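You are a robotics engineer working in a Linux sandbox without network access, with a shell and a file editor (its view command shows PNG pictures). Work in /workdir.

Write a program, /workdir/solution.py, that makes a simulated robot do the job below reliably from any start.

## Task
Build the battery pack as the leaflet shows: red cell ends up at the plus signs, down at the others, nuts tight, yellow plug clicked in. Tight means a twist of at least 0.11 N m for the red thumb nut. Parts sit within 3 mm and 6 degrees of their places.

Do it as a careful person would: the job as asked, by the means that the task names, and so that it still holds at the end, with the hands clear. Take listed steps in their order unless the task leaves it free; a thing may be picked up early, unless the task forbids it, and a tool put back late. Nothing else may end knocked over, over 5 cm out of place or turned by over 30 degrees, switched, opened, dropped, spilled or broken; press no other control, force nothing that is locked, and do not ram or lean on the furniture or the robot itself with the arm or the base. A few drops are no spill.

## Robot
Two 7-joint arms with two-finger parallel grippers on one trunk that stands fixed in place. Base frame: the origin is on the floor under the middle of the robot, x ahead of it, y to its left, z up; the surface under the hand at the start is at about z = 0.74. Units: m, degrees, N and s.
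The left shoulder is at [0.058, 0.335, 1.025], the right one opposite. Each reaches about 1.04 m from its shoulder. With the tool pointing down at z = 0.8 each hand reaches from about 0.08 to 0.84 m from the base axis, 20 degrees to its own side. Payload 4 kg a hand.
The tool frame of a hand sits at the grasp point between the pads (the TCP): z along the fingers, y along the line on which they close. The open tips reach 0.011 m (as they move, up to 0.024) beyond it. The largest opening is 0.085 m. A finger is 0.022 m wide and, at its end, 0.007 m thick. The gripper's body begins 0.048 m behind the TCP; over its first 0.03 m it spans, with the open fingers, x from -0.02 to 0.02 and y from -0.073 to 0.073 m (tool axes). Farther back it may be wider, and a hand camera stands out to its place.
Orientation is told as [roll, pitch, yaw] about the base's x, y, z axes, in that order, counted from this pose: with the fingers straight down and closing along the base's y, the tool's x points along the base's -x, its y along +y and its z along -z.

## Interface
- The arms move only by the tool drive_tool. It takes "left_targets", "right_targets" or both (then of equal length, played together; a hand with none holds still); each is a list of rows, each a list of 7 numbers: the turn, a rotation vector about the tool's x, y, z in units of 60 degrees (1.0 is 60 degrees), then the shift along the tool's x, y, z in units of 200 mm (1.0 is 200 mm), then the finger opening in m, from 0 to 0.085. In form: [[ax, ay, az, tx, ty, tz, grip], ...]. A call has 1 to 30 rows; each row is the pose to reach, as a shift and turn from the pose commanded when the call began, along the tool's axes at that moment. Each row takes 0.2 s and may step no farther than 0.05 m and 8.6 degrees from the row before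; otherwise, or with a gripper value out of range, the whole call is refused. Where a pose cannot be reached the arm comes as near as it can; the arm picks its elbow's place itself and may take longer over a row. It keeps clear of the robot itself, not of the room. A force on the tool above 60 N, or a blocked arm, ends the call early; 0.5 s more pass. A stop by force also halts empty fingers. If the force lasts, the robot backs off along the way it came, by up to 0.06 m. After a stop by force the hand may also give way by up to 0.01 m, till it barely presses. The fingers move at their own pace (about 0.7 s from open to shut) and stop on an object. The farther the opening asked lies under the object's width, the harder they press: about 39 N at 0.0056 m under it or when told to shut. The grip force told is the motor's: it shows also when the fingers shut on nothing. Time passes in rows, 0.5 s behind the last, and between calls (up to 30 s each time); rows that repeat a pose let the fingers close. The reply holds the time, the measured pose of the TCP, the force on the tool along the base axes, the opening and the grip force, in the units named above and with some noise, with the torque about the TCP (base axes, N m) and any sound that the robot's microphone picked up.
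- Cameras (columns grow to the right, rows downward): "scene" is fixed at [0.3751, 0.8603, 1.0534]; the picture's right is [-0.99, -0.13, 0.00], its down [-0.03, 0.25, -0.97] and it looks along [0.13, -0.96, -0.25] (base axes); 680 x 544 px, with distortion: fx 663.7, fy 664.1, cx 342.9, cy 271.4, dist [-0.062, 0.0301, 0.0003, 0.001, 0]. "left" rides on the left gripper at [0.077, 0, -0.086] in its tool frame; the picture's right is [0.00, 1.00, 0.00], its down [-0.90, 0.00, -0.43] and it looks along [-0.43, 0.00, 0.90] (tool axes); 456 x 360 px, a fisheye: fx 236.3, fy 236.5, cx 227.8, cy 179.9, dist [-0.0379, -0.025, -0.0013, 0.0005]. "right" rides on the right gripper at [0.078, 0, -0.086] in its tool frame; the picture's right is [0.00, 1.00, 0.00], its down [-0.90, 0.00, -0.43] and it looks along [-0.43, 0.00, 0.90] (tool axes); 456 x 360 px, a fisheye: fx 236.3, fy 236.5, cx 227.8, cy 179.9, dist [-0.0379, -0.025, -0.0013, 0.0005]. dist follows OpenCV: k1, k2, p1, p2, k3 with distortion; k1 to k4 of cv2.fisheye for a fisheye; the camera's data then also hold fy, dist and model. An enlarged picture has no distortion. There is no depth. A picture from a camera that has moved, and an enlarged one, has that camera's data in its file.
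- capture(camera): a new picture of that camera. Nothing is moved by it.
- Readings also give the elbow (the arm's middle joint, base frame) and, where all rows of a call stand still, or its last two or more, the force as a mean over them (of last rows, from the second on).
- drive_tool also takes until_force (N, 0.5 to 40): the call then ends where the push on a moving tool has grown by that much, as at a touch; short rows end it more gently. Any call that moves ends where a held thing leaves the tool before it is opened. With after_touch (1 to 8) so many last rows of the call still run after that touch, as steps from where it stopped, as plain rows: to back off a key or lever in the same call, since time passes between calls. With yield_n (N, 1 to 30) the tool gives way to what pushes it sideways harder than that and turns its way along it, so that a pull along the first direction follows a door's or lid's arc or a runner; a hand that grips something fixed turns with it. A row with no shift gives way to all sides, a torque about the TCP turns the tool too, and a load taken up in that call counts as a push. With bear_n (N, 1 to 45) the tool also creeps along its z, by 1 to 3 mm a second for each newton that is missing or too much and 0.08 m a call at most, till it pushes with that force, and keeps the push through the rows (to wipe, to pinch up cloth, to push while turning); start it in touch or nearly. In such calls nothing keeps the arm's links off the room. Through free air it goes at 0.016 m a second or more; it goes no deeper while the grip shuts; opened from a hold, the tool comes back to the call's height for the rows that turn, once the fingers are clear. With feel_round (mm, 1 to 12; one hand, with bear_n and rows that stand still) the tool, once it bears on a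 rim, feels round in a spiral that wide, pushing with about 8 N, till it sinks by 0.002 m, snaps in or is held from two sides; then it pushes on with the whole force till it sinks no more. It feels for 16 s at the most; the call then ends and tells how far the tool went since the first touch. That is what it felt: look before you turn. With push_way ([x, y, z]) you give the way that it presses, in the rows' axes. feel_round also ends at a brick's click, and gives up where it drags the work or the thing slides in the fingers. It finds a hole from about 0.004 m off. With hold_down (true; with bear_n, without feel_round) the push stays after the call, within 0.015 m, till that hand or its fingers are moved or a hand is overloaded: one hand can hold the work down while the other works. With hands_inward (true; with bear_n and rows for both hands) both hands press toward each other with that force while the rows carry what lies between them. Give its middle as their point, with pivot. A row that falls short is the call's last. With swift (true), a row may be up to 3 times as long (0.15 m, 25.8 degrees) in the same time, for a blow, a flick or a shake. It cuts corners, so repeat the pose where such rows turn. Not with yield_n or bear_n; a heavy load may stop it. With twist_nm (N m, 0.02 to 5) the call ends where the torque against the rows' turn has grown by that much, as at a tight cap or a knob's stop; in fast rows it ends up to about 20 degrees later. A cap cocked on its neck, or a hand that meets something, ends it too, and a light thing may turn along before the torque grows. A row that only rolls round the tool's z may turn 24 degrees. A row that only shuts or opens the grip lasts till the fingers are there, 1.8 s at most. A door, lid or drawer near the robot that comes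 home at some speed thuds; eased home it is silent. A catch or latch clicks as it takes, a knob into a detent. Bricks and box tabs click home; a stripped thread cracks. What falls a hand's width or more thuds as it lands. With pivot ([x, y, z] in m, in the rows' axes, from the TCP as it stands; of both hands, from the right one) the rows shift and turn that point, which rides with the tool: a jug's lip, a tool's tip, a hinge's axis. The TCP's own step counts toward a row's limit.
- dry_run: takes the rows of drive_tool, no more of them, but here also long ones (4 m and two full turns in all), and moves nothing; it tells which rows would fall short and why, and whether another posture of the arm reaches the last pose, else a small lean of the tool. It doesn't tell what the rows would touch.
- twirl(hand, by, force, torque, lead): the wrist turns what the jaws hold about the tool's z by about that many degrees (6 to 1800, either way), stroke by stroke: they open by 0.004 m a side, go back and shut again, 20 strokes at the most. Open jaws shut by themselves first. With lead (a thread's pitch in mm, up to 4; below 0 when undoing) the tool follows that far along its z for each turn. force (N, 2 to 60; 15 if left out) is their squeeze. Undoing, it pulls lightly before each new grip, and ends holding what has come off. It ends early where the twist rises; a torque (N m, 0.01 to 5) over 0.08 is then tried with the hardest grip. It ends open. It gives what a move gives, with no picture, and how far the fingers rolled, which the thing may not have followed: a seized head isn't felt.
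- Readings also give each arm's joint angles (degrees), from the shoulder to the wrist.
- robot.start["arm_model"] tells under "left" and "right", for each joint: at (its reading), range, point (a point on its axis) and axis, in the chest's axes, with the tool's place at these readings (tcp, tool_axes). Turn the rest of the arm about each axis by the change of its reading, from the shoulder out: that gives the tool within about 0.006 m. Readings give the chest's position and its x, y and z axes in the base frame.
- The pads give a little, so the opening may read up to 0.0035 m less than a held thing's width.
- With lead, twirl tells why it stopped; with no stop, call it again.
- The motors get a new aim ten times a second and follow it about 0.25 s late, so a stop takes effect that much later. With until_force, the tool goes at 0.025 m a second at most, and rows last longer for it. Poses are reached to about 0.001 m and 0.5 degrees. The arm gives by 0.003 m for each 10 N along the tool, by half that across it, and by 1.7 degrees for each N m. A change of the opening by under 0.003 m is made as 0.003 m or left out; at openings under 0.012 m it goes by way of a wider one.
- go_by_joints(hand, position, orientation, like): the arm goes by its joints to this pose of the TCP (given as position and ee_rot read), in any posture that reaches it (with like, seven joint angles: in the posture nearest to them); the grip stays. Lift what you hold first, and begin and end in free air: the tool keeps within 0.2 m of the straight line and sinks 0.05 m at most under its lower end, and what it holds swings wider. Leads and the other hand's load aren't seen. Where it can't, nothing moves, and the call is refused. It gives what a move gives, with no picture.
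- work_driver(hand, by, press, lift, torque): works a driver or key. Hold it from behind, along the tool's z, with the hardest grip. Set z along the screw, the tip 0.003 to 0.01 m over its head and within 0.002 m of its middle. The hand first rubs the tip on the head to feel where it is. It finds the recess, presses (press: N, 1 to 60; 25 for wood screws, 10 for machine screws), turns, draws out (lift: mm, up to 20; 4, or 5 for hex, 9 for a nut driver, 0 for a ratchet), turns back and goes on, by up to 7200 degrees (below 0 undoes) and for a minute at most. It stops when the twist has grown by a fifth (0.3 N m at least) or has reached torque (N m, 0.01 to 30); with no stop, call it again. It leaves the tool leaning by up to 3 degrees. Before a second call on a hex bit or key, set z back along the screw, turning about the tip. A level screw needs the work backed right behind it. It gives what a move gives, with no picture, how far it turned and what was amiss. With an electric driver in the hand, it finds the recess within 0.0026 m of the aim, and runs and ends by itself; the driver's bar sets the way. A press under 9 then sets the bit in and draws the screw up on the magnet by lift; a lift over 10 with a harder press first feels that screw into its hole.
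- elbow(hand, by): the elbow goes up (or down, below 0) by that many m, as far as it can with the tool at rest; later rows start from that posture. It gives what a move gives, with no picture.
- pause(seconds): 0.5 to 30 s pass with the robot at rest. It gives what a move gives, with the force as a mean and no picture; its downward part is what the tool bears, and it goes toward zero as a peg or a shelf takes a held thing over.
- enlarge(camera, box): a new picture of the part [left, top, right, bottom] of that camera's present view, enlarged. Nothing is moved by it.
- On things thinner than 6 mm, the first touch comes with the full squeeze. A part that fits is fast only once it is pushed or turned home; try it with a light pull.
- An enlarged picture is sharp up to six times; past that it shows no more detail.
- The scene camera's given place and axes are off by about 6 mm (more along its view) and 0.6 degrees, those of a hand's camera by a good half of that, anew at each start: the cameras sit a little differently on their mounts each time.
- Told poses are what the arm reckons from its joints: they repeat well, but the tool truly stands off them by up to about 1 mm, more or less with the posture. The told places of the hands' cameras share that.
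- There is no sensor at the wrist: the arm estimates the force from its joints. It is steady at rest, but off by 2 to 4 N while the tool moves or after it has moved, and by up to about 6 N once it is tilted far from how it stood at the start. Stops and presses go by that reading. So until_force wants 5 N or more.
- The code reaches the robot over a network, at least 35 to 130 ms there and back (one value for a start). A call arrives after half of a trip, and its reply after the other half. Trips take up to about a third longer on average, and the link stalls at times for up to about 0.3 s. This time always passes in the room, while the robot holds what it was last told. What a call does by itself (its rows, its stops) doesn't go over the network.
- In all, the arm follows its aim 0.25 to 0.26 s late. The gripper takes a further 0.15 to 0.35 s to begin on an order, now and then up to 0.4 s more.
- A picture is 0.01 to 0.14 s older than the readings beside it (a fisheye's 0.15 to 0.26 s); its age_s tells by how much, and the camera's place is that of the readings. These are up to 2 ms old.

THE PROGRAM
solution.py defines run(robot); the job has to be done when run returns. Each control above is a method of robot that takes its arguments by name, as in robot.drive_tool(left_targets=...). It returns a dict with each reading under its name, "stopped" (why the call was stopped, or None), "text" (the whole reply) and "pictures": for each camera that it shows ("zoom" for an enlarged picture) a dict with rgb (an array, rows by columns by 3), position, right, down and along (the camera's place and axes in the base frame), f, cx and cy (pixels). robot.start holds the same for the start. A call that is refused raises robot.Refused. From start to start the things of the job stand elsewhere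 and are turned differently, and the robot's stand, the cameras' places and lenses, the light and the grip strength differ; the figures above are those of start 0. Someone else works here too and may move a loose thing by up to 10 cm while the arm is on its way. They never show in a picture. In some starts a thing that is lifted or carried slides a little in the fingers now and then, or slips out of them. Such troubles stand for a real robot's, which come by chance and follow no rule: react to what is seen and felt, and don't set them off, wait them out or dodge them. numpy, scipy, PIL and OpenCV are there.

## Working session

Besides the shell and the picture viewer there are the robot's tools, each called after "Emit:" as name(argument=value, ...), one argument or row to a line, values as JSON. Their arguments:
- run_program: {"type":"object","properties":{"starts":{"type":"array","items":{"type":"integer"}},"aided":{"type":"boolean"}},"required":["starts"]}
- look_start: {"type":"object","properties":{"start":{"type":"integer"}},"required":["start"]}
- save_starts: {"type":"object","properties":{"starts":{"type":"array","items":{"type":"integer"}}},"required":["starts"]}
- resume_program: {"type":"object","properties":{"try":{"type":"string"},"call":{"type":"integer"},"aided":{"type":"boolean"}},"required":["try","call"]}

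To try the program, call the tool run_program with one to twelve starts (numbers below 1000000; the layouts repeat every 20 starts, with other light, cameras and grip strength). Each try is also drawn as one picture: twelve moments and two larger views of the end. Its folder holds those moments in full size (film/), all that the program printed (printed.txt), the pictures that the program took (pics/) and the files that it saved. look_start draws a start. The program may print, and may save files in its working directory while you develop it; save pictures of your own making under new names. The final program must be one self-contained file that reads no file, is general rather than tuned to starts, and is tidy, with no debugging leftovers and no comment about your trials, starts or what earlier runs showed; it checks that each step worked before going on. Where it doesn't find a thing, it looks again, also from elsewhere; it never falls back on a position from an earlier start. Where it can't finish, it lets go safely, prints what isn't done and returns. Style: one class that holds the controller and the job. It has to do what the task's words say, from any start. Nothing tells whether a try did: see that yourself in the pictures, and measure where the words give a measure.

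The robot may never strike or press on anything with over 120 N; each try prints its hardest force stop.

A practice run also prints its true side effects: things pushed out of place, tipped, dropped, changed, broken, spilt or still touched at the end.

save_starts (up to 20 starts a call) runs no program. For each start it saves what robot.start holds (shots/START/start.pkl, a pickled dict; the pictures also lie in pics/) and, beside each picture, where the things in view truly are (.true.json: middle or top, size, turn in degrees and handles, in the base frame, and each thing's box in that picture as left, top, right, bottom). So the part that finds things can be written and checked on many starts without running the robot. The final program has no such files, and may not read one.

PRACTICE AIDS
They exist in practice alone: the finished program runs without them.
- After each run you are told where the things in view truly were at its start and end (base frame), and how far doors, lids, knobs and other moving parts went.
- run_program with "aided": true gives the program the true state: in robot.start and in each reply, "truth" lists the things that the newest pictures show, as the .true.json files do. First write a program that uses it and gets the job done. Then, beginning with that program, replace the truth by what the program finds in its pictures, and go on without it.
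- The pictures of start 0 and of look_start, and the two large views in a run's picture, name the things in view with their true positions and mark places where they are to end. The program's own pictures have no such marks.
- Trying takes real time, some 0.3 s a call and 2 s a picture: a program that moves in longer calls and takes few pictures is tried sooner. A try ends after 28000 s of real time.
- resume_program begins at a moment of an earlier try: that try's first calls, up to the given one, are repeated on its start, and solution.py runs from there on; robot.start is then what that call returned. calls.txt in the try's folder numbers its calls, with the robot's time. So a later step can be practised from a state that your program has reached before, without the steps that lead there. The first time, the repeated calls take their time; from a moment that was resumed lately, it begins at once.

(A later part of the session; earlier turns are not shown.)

```bash
cd /workdir && ls && cat dev/build.py && wc -l dev/p1_geo.py dev/p2_job.py dev/tail.py
```

```text
dev
dev_ctx2_backup
pics
runs
shots
solution.py
start0
"""python3 dev/build.py [final] [stop=N] [resume=RUN:CALL]"""
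import sys,pickle,glob
opt=dict(a.split('=') if '=' in a else (a,1) for a in sys.argv[1:])
s=open('dev/p1_geo.py').read()+open('dev/p2_job.py').read()
if 'final' not in opt:
    res=None
    if 'resume' in opt:
        r,c=opt['resume'].split(':'); st=pickle.load(open(glob.glob(f'runs/{r}*/dev.pkl')[0],'rb'))[2]; res=(int(c),st[int(c)])
    s+=open('dev/tail.py').read()+(open('dev/exp_%s.py'%opt['exp']).read() if 'exp' in opt else '')+'\nSTOP=%r\nRESUME=%r\n'%(int(opt['stop']) if 'stop' in opt else None,res)
open('solution.py','w').write(s)
compile(s,'solution.py','exec')
  537 dev/p1_geo.py
  762 dev/p2_job.py
   87 dev/tail.py
 1386 total
```

```bash
cd /workdir && cat dev/p1_geo.py
```

```text
"""Builds the six-cell battery pack that the leaflet shows.

Both hand cameras are calibrated on the holder's contacts. Parts are found by colour in a plan
view of the bench, measured by fitting their outlines to enlarged pictures, and measured again in
the hand just before they are set. Cells and plug lie flat: the left hand picks them up and passes
them to the right hand, which takes them by the end that is to be on top.

Poses are 4 x 4 matrices in metres. Shapes are given in millimetres. A part's x runs along it, its
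y is the way it is gripped and its z points up while it lies on the bench. The holder's x runs
towards the socket and its y towards the leaflet, with the origin on the bench under the middle of
the row of pockets.
"""
from itertools import product
from types import SimpleNamespace

import cv2
import numpy as np
from scipy.optimize import least_squares
from scipy.spatial.transform import Rotation

MM = 0.001
X, Y, Z = np.eye(3)


def turn(degrees):
    return Rotation.from_rotvec(np.array(degrees, float), degrees=True).as_matrix()


def rotation_of(axes):
    return Rotation.from_matrix(axes).as_rotvec(degrees=True)


def pose(position=(0, 0, 0), axes=None):
    result = np.eye(4)
    result[:3, 3] = position
    if axes is not None:
        result[:3, :3] = axes
    return result


def placed(x=0, y=0, z=0, yaw=0):
    return pose(MM * np.array([x, y, z]), turn(yaw * Z))


def raised(frame, millimetres):
    return placed(z=millimetres) @ frame


def inverse(frame):
    return pose(-frame[:3, :3].T @ frame[:3, 3], frame[:3, :3].T)


def apply(frame, points):
    return np.asarray(points, float) @ frame[:3, :3].T + frame[:3, 3]


def heading(frame):
    return np.degrees(np.arctan2(frame[1, 0], frame[0, 0]))


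def levelled(frame):
    return pose(frame[:3, 3], turn(heading(frame) * Z))


def gap(first, second):
    """Distance in millimetres and angle in degrees between two poses."""
    change = inverse(first) @ second
    return np.linalg.norm(change[:3, 3]) / MM, np.linalg.norm(rotation_of(change[:3, :3]))


def between(first, second, share):
    change = inverse(first) @ second
    return first @ pose(share * change[:3, 3], turn(share * rotation_of(change[:3, :3])))


def ring(x, z, radius, count=72):
    angle = np.linspace(0, 2 * np.pi, count, endpoint=False)
    return MM * np.c_[x + radius * np.cos(angle), radius * np.sin(angle), np.full(count, z)]


def hoops(*sections):
    """Circles round the x axis, each given as (x, radius)."""
    return np.vstack([ring(0, x, radius)[:, ::-1] for x, radius in sections])


def slab(start, end, half_width, heights, corner):
    """Rectangles with rounded corners, one at each height."""
    centres = product((start + corner, end - corner), (corner - half_width, half_width - corner), heights)
    return np.vstack([ring(x, z, corner, 24) + y * MM * Y for x, y, z in centres])


def rounded(points, radius):
    """Small balls round the points."""
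    directions = np.array([way for way in product((-2, -1, 0, 1, 2), repeat=3) if 2 in np.abs(way)])
    return (points[:, None] + radius * MM * directions / np.linalg.norm(directions, axis=1)[:, None]).reshape(-1, 3)


def block(xs, ys, zs, spacing=1000):
    """A grid of points that fills a box."""
    ticks = [np.linspace(a, b, 1 + int(np.ceil(abs(b - a) / spacing))) for a, b in (xs, ys, zs)]
    return MM * np.array(list(product(*ticks)))


# The robot.
SIDES = {"left": 1, "right": -1}
DOWN = np.diag([-1.0, 1.0, -1.0])
SHOULDER = np.array([0.058, 0.335, 1.025])
WRIST = 0.309
EASY_REACH, FULL_REACH, LEAST_REACH = 0.705, 0.73, 0.27
WIDEST, PLAY = 85, 10
PARKING = np.array([0.38, 0.43, 1.0])
FINGER_ROW, IMAGE_RADIUS = 222, 212

# The holder and the leaflet.
BENCH_HEIGHT = 0.74
POCKETS = 26 * (np.arange(6) - 2.5)
CONTACT_HEIGHT, RIM_HEIGHT = 10, 22
STUDS, STUD_TOP, THREAD_PITCH = (-92, 92), 82.5, 0.8
FRAME_SEAT, LINK_SEAT, COVER_SEAT, THREAD_START, NUT_SEAT = 44, 53, 58, 76.8, 72
SOCKET, SOCKET_TOP = 116, 22
TRAVEL_HEIGHT = 150
HOLDER_SCORE = 1.0
HOLDER_POINTS = np.vstack([block((-140, 140), (-35, 35), (6, 6), 5), block((-104, 128), (-21, 21), (12, 12), 5),
                           block((-80, 123), (-16, 16), (RIM_HEIGHT, RIM_HEIGHT), 5)]
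                          + [block((x - 2.5, x + 2.5), (-2.5, 2.5), (20, STUD_TOP), 6) for x in STUDS])
# The leaflet's usual distance from the holder, the middles of its drawings, and the space to keep out of.
LEAFLET_DISTANCE = 135
LEAFLET_DRAWINGS = np.array([(-104, 31, 61), (95, 22, 44)])
LEAFLET_POINTS = np.vstack([block((-222, 222), (-12, -12), (0, 275), 12)]
                           + [block((x, x), (0, 240), (0, 275), 14) for x in (-222, 222)])
LEAFLET_POINTS[:, 1] += 0.505 * LEAFLET_POINTS[:, 2]
TIGHTENING_TORQUE = 0.18
ATTEMPTS = 6

# Hue and its tolerance in degrees.
HUES = {"red": (2, 11), "orange": (20, 7), "copper": (24, 14), "wood": (31, 5), "yellow": (43, 7),
        "green": (125, 45), "blue": (222, 30)}
BENCH_BRIGHTNESS = 110
# The shares of an outline that have to fit, and that leave no doubt.
FAIR_FIT, SURE_FIT = 0.5, 0.8
# Shifts and turns from a guess at which a fit is begun.
NUDGES = ((0, 0, 0), (0, 0, 4), (0, 0, -4), (0, 4, 0), (0, -4, 0), (5, 0, 0), (-5, 0, 0))

# A shape is a list of convex pieces: (points, what its edge looks like, the way it faces if it is flat).
STUD_SHAPE = [(np.vstack([ring(x, 76, 2.5), ring(x, 80, 2.5), ring(x, STUD_TOP, 1.3)]), "bright", None)
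              for x in STUDS]
SOCKET_SHAPE = [(slab(SOCKET - 6.85, SOCKET + 6.85, 10.85, (10, SOCKET_TOP), 0.1), "yellow", None)]


def part_kind(**facts):
    """What is known of a kind of part.

    side is the hand that looks for it first. colour, area (square mm), seen_at (height) and middle
    (along x) tell how it shows in a plan view, and doubts which turns that leaves open. lies_at is
    the height of its origin, give or take rise. stroke is how far it is lowered after it first
    meets the pack, pushes the forces tried where it sticks, and thread how far it is then screwed
    down. shows are the pieces of its shape that can still be seen once it is in its seat.
    """
    return SimpleNamespace(**{"middle": 0, "doubts": (0,), "lies_at": 0, "rise": 1, "pushes": (15, 22),
                              "thread": 0, "shows": slice(None), **facts})


BAR = ((-101, 101), (-18, 18), (0, 14))
PARTS = {
    "cell": part_kind(
        side="left", colour="green", area=(330, 1400), seen_at=19, middle=-5, doubts=(0, 180), lies_at=17, rise=4,
        stroke=12, shows=slice(2, 4), extent=((-22, 22), (-11.5, 11.5), (-11.5, 11.5)),
        shape=[(hoops((-21, 10.55), (-20.35, 11.2), (11, 11.2)), "green", None),
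               (hoops((11, 11.2), (20.35, 11.2), (21, 10.55)), "red", None),
               (hoops((21.7, 4.95)), "bare", X), (hoops((-21.1, 9.45)), "bare", -X)]),
    "frame": part_kind(
        side="right", seen_at=12, stroke=STUD_TOP - FRAME_SEAT, extent=BAR,
        shape=[(ring(x, 14, 2.9), "any", Z) for x in STUDS] + [(ring(x, 14, 12), "any", Z) for x in POCKETS]
        + [(slab(-101, 101, 18, [14], 4), "any", Z)]),
    "link": part_kind(
        side="right", colour="orange", area=(400, 1600), seen_at=8, stroke=6, shows=slice(2),
        extent=((-23.5, 23.5), (-10.5, 10.5), (0, 15)),
        shape=[(slab(-23.55, 23.55, 10.55, (6, 7), 10.5), "copper", None),
               (slab(-14, 14, 5.7, (7, 14.9), 0.8), "copper", None)]
        + [(np.vstack([ring(x, 0, 8.5), ring(x, 1.7, 10.5), ring(x, 7, 10.5)]), "copper", None) for x in (-13, 13)]),
    "cover": part_kind(
        side="right", colour="blue", area=(3500, 13000), seen_at=12, stroke=STUD_TOP - COVER_SEAT, extent=BAR,
        shape=[(slab(-101, 101, 18, (11, 14), 4), "blue", None), (slab(-55, 55, 10, [14], 0.1), "bare", Z)]
        + [(ring(x, 14, 2.9), "any", Z) for x in STUDS]),
    "nut": part_kind(
        side="left", colour="red", area=(100, 520), seen_at=8, stroke=STUD_TOP - THREAD_START, pushes=(10, 12),
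        thread=THREAD_START - NUT_SEAT, shows=slice(1), extent=((-8, 8), (-8, 8), (0, 13)),
        shape=[(np.vstack([ring(0, 3, 8), ring(0, 13, 8)]), "red", None), (ring(0, 13, 2.7), "dark", Z)]),
    "plug": part_kind(
        side="left", colour="yellow", area=(280, 1200), seen_at=6, middle=5, doubts=range(0, 360, 45), lies_at=6,
        rise=2, stroke=12, pushes=(25, 35, 45, 45), shows=slice(1, 3), extent=((-12, 27), (-10, 10), (-6, 6)),
        shape=[(np.vstack([block((-11.2, 0), (-8, 8), (-4, 4)), block((-12, -12), (-7.2, 7.2), (-3.2, 3.2))]),
                "yellow", None),
               (rounded(block((1.6, 18.4), (-8.4, 8.4), (-4.4, 4.4)), 1.6), "yellow", None),
               (rounded(ring(20.65, 0, 4.85, 24), 1.55), "red", None)]),
}
CLUTTER_HEIGHTS = {"green": 24, "red": 13, "orange": 14, "blue": 14, "yellow": 12, "wood": 10}


def grip_from_above(width, height, floor, slides=(0,), yaws=(0, 180), leans=(0, 8, 16, 24, 32)):
    """The part's width, the heights of the pads' middle and of the lowest fingertip, and the choice
    of places along the part, of turns about the upright and of leans about the closing line."""
    return SimpleNamespace(width=width, height=height, floor=floor, slides=slides, yaws=yaws,
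                           leans=sorted({side * lean for lean in leans for side in (-1, 1)}))


# The first grip of each part serves for assembly, the others only for moving it to a better spot.
BAR_GRIPS = [grip_from_above(36, 9, 4, (0, -25, 25)), grip_from_above(36, 9, 4, (-50, 50, -75, 75))]
GRIPS = {
    "cell": [grip_from_above(22.8, 0, -5.5, (-14.5,), (0,), (0, 8, 16)), grip_from_above(22.8, 0, -5.5),
             grip_from_above(43, 0, -5.5, yaws=(90, 270))],
    "frame": BAR_GRIPS,
    "link": [grip_from_above(11.5, 11, 7.5, (0, -5, 5)), grip_from_above(28, 11, 7.5, yaws=(90, 270))],
    "cover": BAR_GRIPS,
    "nut": [grip_from_above(16, 8, 3.5, yaws=range(0, 360, 30), leans=(0,)),
            grip_from_above(16, 8, 3.5, yaws=range(0, 360, 30))],
    "plug": [grip_from_above(16, 0, -4, (-13,), (0,), (0, 8, 16)), grip_from_above(20, 1, -3, (10, 16, 22))],
}
# How the right hand takes the parts that the left hand passes to it, as if they stood upright.
UPRIGHT = pose(axes=turn(-90 * Y))
TAKING_GRIPS = {"cell": grip_from_above(22.8, 12, 3.5, yaws=(0,), leans=(0, 5, 10, 15, 20, 25)),
                "plug": grip_from_above(20, 13, 5, (0, -2), (0,), (0, 5, 10, 15))}
REVERSED = placed(yaw=180)

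# Where each hand looks for loose parts, in the holder's frame.
SURVEY_SPOTS = {"left": ((-290, -30), (-60, -10), (-450, 40)), "right": ((270, 20), (40, -10), (430, 60))}
# Twist, place along and across the holder, camera height and lean of the views that calibrate a camera.
CALIBRATION_VIEWS = ((90, 0, 0, 300, 0), (90, -45, 0, 195, 0), (90, 45, 0, 195, 0), (90, 0, 0, 205, 20),
                     (180, 40, 0, 205, 0), (180, -40, 0, 205, 0), (180, 0, 0, 205, 20),
                     (270, 0, -35, 205, 0), (270, 0, 35, 205, 0))

# The plan view of the bench: its millimetres per pixel and its points in the holder's frame.
PLAN_STEP = 1.5
PLAN = MM * np.stack(np.meshgrid(np.arange(-620, 620, PLAN_STEP), np.arange(-300, 360, PLAN_STEP), 0), -1)[:, :, 0]


def fingertip(opening):
    """How many millimetres the fingertips reach beyond the TCP."""
    return 24 - 13 * (max(opening - 15, 0) / 70) ** 2.1


def hand_boxes(opening):
    """Boxes in the tool's frame that hold the fingers, the gripper, the wrist and, last, the camera."""
    half, tip = opening / 2, fingertip(opening)
    sided = [(11, half, half + 8, tip - 13, tip), (12, half, half + 16, tip - 40, tip - 13),
             (20, 5, half + 33, -78, tip - 40)]
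    boxes = [((-x, x), (side * a, side * b), (top, bottom)) for x, a, b, top, bottom in sided for side in (-1, 1)]
    return boxes + [((-20, 20), (-45, 45), (-78, -48)), ((-44, 44), (-44, 44), (-310, -78)),
                    ((55, 100), (-20, 20), (-110, -66))]


def distances(points, frame, extent):
    """Distances in millimetres from points to a box; negative inside it."""
    low, high = np.array(extent).T
    local = apply(inverse(frame), points) / MM
    beyond = np.maximum(low - local, local - high)
    return np.linalg.norm(np.maximum(beyond, 0), axis=1) + np.minimum(beyond.max(1), 0)


def clearance(points, tool, opening):
    """Millimetres between the hand and the nearest of the points, as far as they are close."""
    near = points[distances(points, tool, ((-44, 100), (-90, 90), (-310, 24))) < 10]
    return min(distances(near, tool, box).min(initial=10) for box in hand_boxes(opening))


def grasps(grip):
    """The tool poses that a grip offers, in the part's frame."""
    for slide, yaw, lean in product(grip.slides, grip.yaws, grip.leans):
        axes = turn(yaw * Z) @ turn(lean * Y) @ DOWN
        cos, sin = np.cos(np.radians(lean)), abs(np.sin(np.radians(lean)))
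        back = fingertip(grip.width) + (grip.floor - grip.height + 11 * sin) / cos
        yield pose(MM * (slide * X + grip.height * Z - back * axes[:, 2]), axes)


def tool_axes(twist, swing=(0, 0, 0)):
    """Tool axes from a lean, given as a level rotation vector, and then a turn about the upright."""
    return turn(twist * Z) @ turn(swing) @ DOWN


def twist_and_swing(tool, near):
    """Undoes tool_axes, with the twist wound to within half a turn of near."""
    across = np.cross(-Z, tool[:3, 2])
    size = np.linalg.norm(across) + 1e-12
    swing = across / size * np.degrees(np.arctan2(size, -tool[2, 2]))
    twist = heading(turn(-swing) @ tool[:3, :3] @ DOWN)
    return near + (twist - near + 180) % 360 - 180, turn(-twist * Z) @ swing


def line(start, end, step, winding=0):
    """Tool poses from start to end, a row apart. The twist changes by as near to winding as it can."""
    twist, swing = twist_and_swing(start, 0)
    end_twist, end_swing = twist_and_swing(end, twist + winding)
    angle = abs(end_twist - twist) + np.linalg.norm(end_swing - swing)
    shares = np.linspace(0, 1, 1 + int(np.ceil(max(gap(start, end)[0] / step, angle / 8, 0.1))))[1:]
    return [pose(start[:3, 3] + share * (end - start)[:3, 3],
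                 tool_axes(twist + share * (end_twist - twist), swing + share * (end_swing - swing)))
            for share in shares]


def turned_about(frame, point, degrees):
    axes = turn(degrees)
    return pose(point - axes @ point, axes) @ frame


def arm_vector(hand, tool):
    """From the shoulder to the wrist."""
    return tool[:3, 3] - WRIST * tool[:3, 2] - SHOULDER * [1, SIDES[hand], 1]


def stretch(hand, tool):
    return np.linalg.norm(arm_vector(hand, tool))


def middle_twist(hand, tool):
    """The twist at which the last joint is in the middle of its range."""
    arm = arm_vector(hand, tool)
    return np.degrees(np.arctan2(arm[1], arm[0])) + 165 * SIDES[hand]


def within_reach(hand, tool, reach=EASY_REACH, about=None):
    """The tool pose, leaned outwards about a point as far as the arm needs to reach it."""
    about = tool[:3, 3] if about is None else about
    axis = np.cross(arm_vector(hand, tool), Z)
    for lean in np.arange(0, 50, 0.5):
        leaned = turned_about(tool, about, lean * axis / np.linalg.norm(axis))
        if stretch(hand, leaned) <= reach:
            break
    return leaned


def told_pose(picture):
    return pose(picture["position"], np.array([picture[axis] for axis in ("right", "down", "along")]).T)


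def project(view, points):
    local = apply(inverse(view["pose"]), points)
    radius = np.hypot(local[..., 0], local[..., 1]) + 1e-12
    if view.get("model") == "fisheye":
        angle = np.minimum(np.arctan2(radius, local[..., 2]), 1.4)
        scale = angle * np.polyval([*view["dist"][::-1], 1], angle ** 2) / radius
    else:
        scale = 1 / np.maximum(local[..., 2], 1e-3)
    return local[..., :2] * scale[..., None] * [view["f"], view.get("fy", view["f"])] + [view["cx"], view["cy"]]


def sample(image, pixels):
    pixels = pixels.astype(np.float32)
    return cv2.remap(image, pixels[..., 0], pixels[..., 1], cv2.INTER_LINEAR, borderMode=cv2.BORDER_REPLICATE)


def likeness(rgb, colour):
    """How much each pixel has the colour, from 0 to 1."""
    hsv = cv2.cvtColor(rgb.astype(np.float32), cv2.COLOR_RGB2HSV)
    hue, tolerance = HUES[colour]
    off = np.abs((hsv[..., 0] - hue + 180) % 360 - 180)
    saturation = hsv[..., 1] * hsv[..., 2] / (hsv[..., 2] + 10)
    return np.clip(2.5 - 2 * off / tolerance, 0, 1) * np.clip((saturation - 0.18) / 0.17, 0, 1)


def finger_mask(view, hands):
    """Where a picture shows fingers or the shade right beside them. hands lists tool poses and openings."""
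    mask = np.zeros(view["rgb"].shape[:2], np.uint8)
    for tool, opening in hands:
        for box in hand_boxes(opening - 1)[:4]:
            corners = apply(tool, block(*box))
            if apply(inverse(view["pose"]), corners)[:, 2].min() > 30 * MM:
                cv2.fillConvexPoly(mask, cv2.convexHull(np.round(project(view, corners)).astype(np.int32)), 255)
    return mask


def outline(view, shape, frame):
    """Points on the visible edges of a shape, with their outward directions in the picture, piece by piece."""
    eye = apply(inverse(frame), view["pose"][:3, 3])
    pieces = []
    for cloud, look, facing in shape:
        sight = eye - cloud.mean(0)
        if facing is None or facing @ sight > 0.25 * np.linalg.norm(sight):
            pixels = project(view, apply(frame, cloud)).astype(np.float32)
            order = cv2.convexHull(pixels, returnPoints=False)[:, 0]
            pieces.append(SimpleNamespace(corners=cloud[order], hull=pixels[order], look=look,
                                          solid=facing is None, distance=np.linalg.norm(sight),
                                          extent=np.c_[cloud.min(0), cloud.max(0)] / MM))
    for piece in pieces:
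        steps = np.roll(piece.hull, -1, 0) - piece.hull
        lengths = np.linalg.norm(steps, axis=1) + 1e-9
        ends = np.cumsum(lengths)
        along = np.linspace(0, ends[-1], int(np.clip(ends[-1] / 4, 24, 300)), endpoint=False)
        side = np.searchsorted(ends, along, side="right")
        share = (1 - (ends[side] - along) / lengths[side])[:, None]
        points = piece.corners[side] + share * (np.roll(piece.corners, -1, 0) - piece.corners)[side]
        spots = project(view, apply(frame, points))
        keep = np.all((spots > 4) & (spots < np.array(view["rgb"].shape[1::-1]) - 5), axis=1)
        keep &= sample(view["fingers"], spots[None])[0] == 0
        for other in pieces:
            if other is not piece and piece.solid and other.solid:
                keep &= distances(points, np.eye(4), other.extent) > -0.3
                if other.look == piece.look or other.distance < piece.distance:
                    keep &= [cv2.pointPolygonTest(other.hull, tuple(spot), True) < 1 for spot in spots.tolist()]
        if keep.any():
            yield points[keep], (steps[side, ::-1] * [1, -1] / lengths[side, None])[keep], piece.look


def find_edges(view, pixels, normals, look, reach):
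    """The edge of the given look within reach of each pixel along its normal, and whether there is one."""
    offsets = np.arange(-reach - 4, reach + 5)
    lines = pixels[:, None] + offsets[None, :, None] * normals[:, None]
    sideways = normals[:, None, ::-1] * [1, -1]
    profile = np.mean([sample(view["smooth"], lines + k * sideways) for k in (-1.5, 0, 1.5)], axis=0)
    slope = np.linalg.norm(np.gradient(profile, axis=1), axis=2)
    score = slope[:, 4:-4]
    score = np.sqrt(score) * (score >= slope[:, 3:-5]) * (score >= slope[:, 5:-3]) * (score > 1.2)
    if look in ("dark", "bright"):
        light = profile.sum(2)
        score *= (light[:, 2:-6] > light[:, 6:-2]) == (look == "bright")
    elif look != "any":
        if look == "bare":
            inside = 1 - sum(likeness(profile, colour) for colour in ("red", "green", "blue"))
        else:
            inside = likeness(profile, look)
        score *= np.clip(inside[:, 1:-7] - inside[:, 7:-1] - 0.3, 0, None)
    score *= np.exp(-0.5 * (offsets[4:-4] / reach) ** 2)
    rows, best = np.arange(len(pixels)), score.argmax(1) + 4
    before, peak, after = slope[rows, best - 1], slope[rows, best], slope[rows, best + 1]
    fraction = np.clip(0.5 * (before - after) / np.minimum(before - 2 * peak + after, -1e-6), -0.5, 0.5)
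    return pixels + (offsets[best] + fraction)[:, None] * normals, score.max(1) > 0


def fit(views, shape, start, slack, axes=np.eye(3), reaches=(24, 16, 8, 4, 3)):
    """The pose near start at which a shape fits the pictures, and the share of its outline that fits.

    slack gives the likely shifts (mm) and turns (degrees) from start, along and about the axes.
    """
    def moved(change):
        return pose(start[:3, 3] + axes @ change[:3] * MM, turn(axes @ change[3:]) @ start[:3, :3])

    def errors(change):
        frame = moved(change)
        return np.concatenate([np.zeros(0)] + [((project(view, apply(frame, points)) - edges) * normals).sum(1)
                                               for view, points, normals, edges in matches])

    change, stiffness = np.zeros(6), 1 / np.array(slack, float) ** 2
    for reach in reaches:
        matches, total, frame = [], 0, moved(change)
        for view in views:
            for points, normals, look in outline(view, shape, frame):
                edges, found = find_edges(view, project(view, apply(frame, points)), normals, look, reach)
                matches.append((view, points[found], normals[found], edges[found]))
                total += len(points)
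        error = errors(change)
        if len(error) < 10:
            return start, 0.0
        slopes = np.array([errors(change + 0.01 * unit) - error for unit in np.eye(6)]).T / 0.01
        for _ in range(4):
            weights = 300 / max(len(error), 40) / (1 + (error / max(0.7, reach / 4)) ** 2)
            change = change - np.linalg.solve(slopes.T * weights @ slopes + np.diag(stiffness),
                                              slopes.T * weights @ error + stiffness * change)
            error = errors(change)
    return moved(change), np.sum(np.abs(error) < 1.3) / total


def best_fit(views, shape, starts, slack, axes=np.eye(3), reaches=(24, 16, 8, 4, 3)):
    """The best of the fits from several starts. The search ends at one that leaves no doubt."""
    best = None, -1
    for start in starts:
        best = max(best, fit(views, shape, start, slack, axes, reaches), key=lambda result: result[1])
        if best[1] > SURE_FIT:
            break
    return best


def blobs(mask):
    """The patches of a plan-view mask, each as its points in millimetres and its own mask."""
    count, labels, stats, _ = cv2.connectedComponentsWithStats(mask.astype(np.uint8))
    for label in range(1, count):
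        if stats[label, cv2.CC_STAT_AREA] * PLAN_STEP ** 2 > 60:
            own = labels == label
            yield PLAN[own][:, :2] / MM, own


def grown(mask, millimetres):
    size = 2 * round(millimetres / PLAN_STEP) + 1
    return cv2.dilate(mask.astype(np.uint8), cv2.getStructuringElement(cv2.MORPH_ELLIPSE, (size, size))) > 0


def long_way(points):
    """The direction in degrees in which points spread most."""
    direction = np.linalg.eigh(np.cov(points.T))[1][:, 1]
    return np.degrees(np.arctan2(direction[1], direction[0]))


def best_match(layers, yaws, score):
    """Slides and turns a pattern over plan-view layers; gives its best place in the plan and its score.

    score(mean) rates the pattern, where mean(layer, points) is a layer's mean at the pattern's points.
    """
    def mean(name, points):
        kernel = np.zeros((101, 101), np.float32)
        cells = np.round(apply(placed(yaw=yaw), points)[:, :2] / (2 * PLAN_STEP * MM)).astype(int) + 50
        np.add.at(kernel, (cells[:, 1], cells[:, 0]), 1 / len(cells))
        return cv2.filter2D(small[name], -1, kernel)

    small = {name: cv2.GaussianBlur(layer.astype(np.float32), (0, 0), 0.8)[::2, ::2] for name, layer in layers.items()}
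    best = (None, -np.inf)
    for yaw in yaws:
        scores = score(mean)
        row, column = np.unravel_index(scores.argmax(), scores.shape)
        if scores[row, column] > best[1]:
            best = pose(PLAN[2 * row, 2 * column], turn(yaw * Z)), scores[row, column]
    return best


def match_holder(rgb, seen):
    """The holder in a plan view: a dark bar on a bright plate, with the yellow socket at its end."""
    def score(mean):
        contrast = mean("light", plate) - mean("light", bar)
        return (contrast + 2 * mean("yellow", socket) - 4 * mean("blue", bar)) * (mean("seen", bar) > 0.95)

    bar, socket = block((-100, 100), (-12, 12), (0, 0), 3), block((110, 126), (-10, 10), (0, 0), 3)
    plate = np.vstack([block((-135, 135), (25 * side, 31 * side), (0, 0), 3) for side in (-1, 1)]
                      + [block((-135, -113), (-22, 22), (0, 0), 3)])
    layers = {"light": np.log(rgb.mean(2) + 8), "seen": seen, "yellow": likeness(rgb, "yellow"),
              "blue": likeness(rgb, "blue")}
    return best_match(layers, range(-20, 21, 2), score)


def match_frame(rgb, seen):
    """The frame in a plan view: a colourless bar that is darker than the bench on all four sides."""
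    def score(mean):
        sides = [mean("light", block((-95, 95), (y, 1.2 * y), (0, 0), 3)) for y in (-27, 27)]
        ends = [mean("light", block((x, 1.06 * x), (-15, 15), (0, 0), 3)) for x in (-109, 109)]
        around = (np.minimum(*sides) + np.minimum(*ends)) / 2
        return np.minimum(around, np.minimum(*sides)) - mean("light", bar) - mean("coloured", bar)

    bar = block((-99, 99), (-16, 16), (0, 0), 3)
    coloured = np.max([likeness(rgb, colour) for colour in HUES], axis=0)
    light = np.log(np.clip(np.where(seen & (coloured < 0.5), rgb.mean(2), BENCH_BRIGHTNESS), 45, BENCH_BRIGHTNESS))
    return best_match({"light": light, "coloured": coloured}, range(0, 180, 4), score)
```

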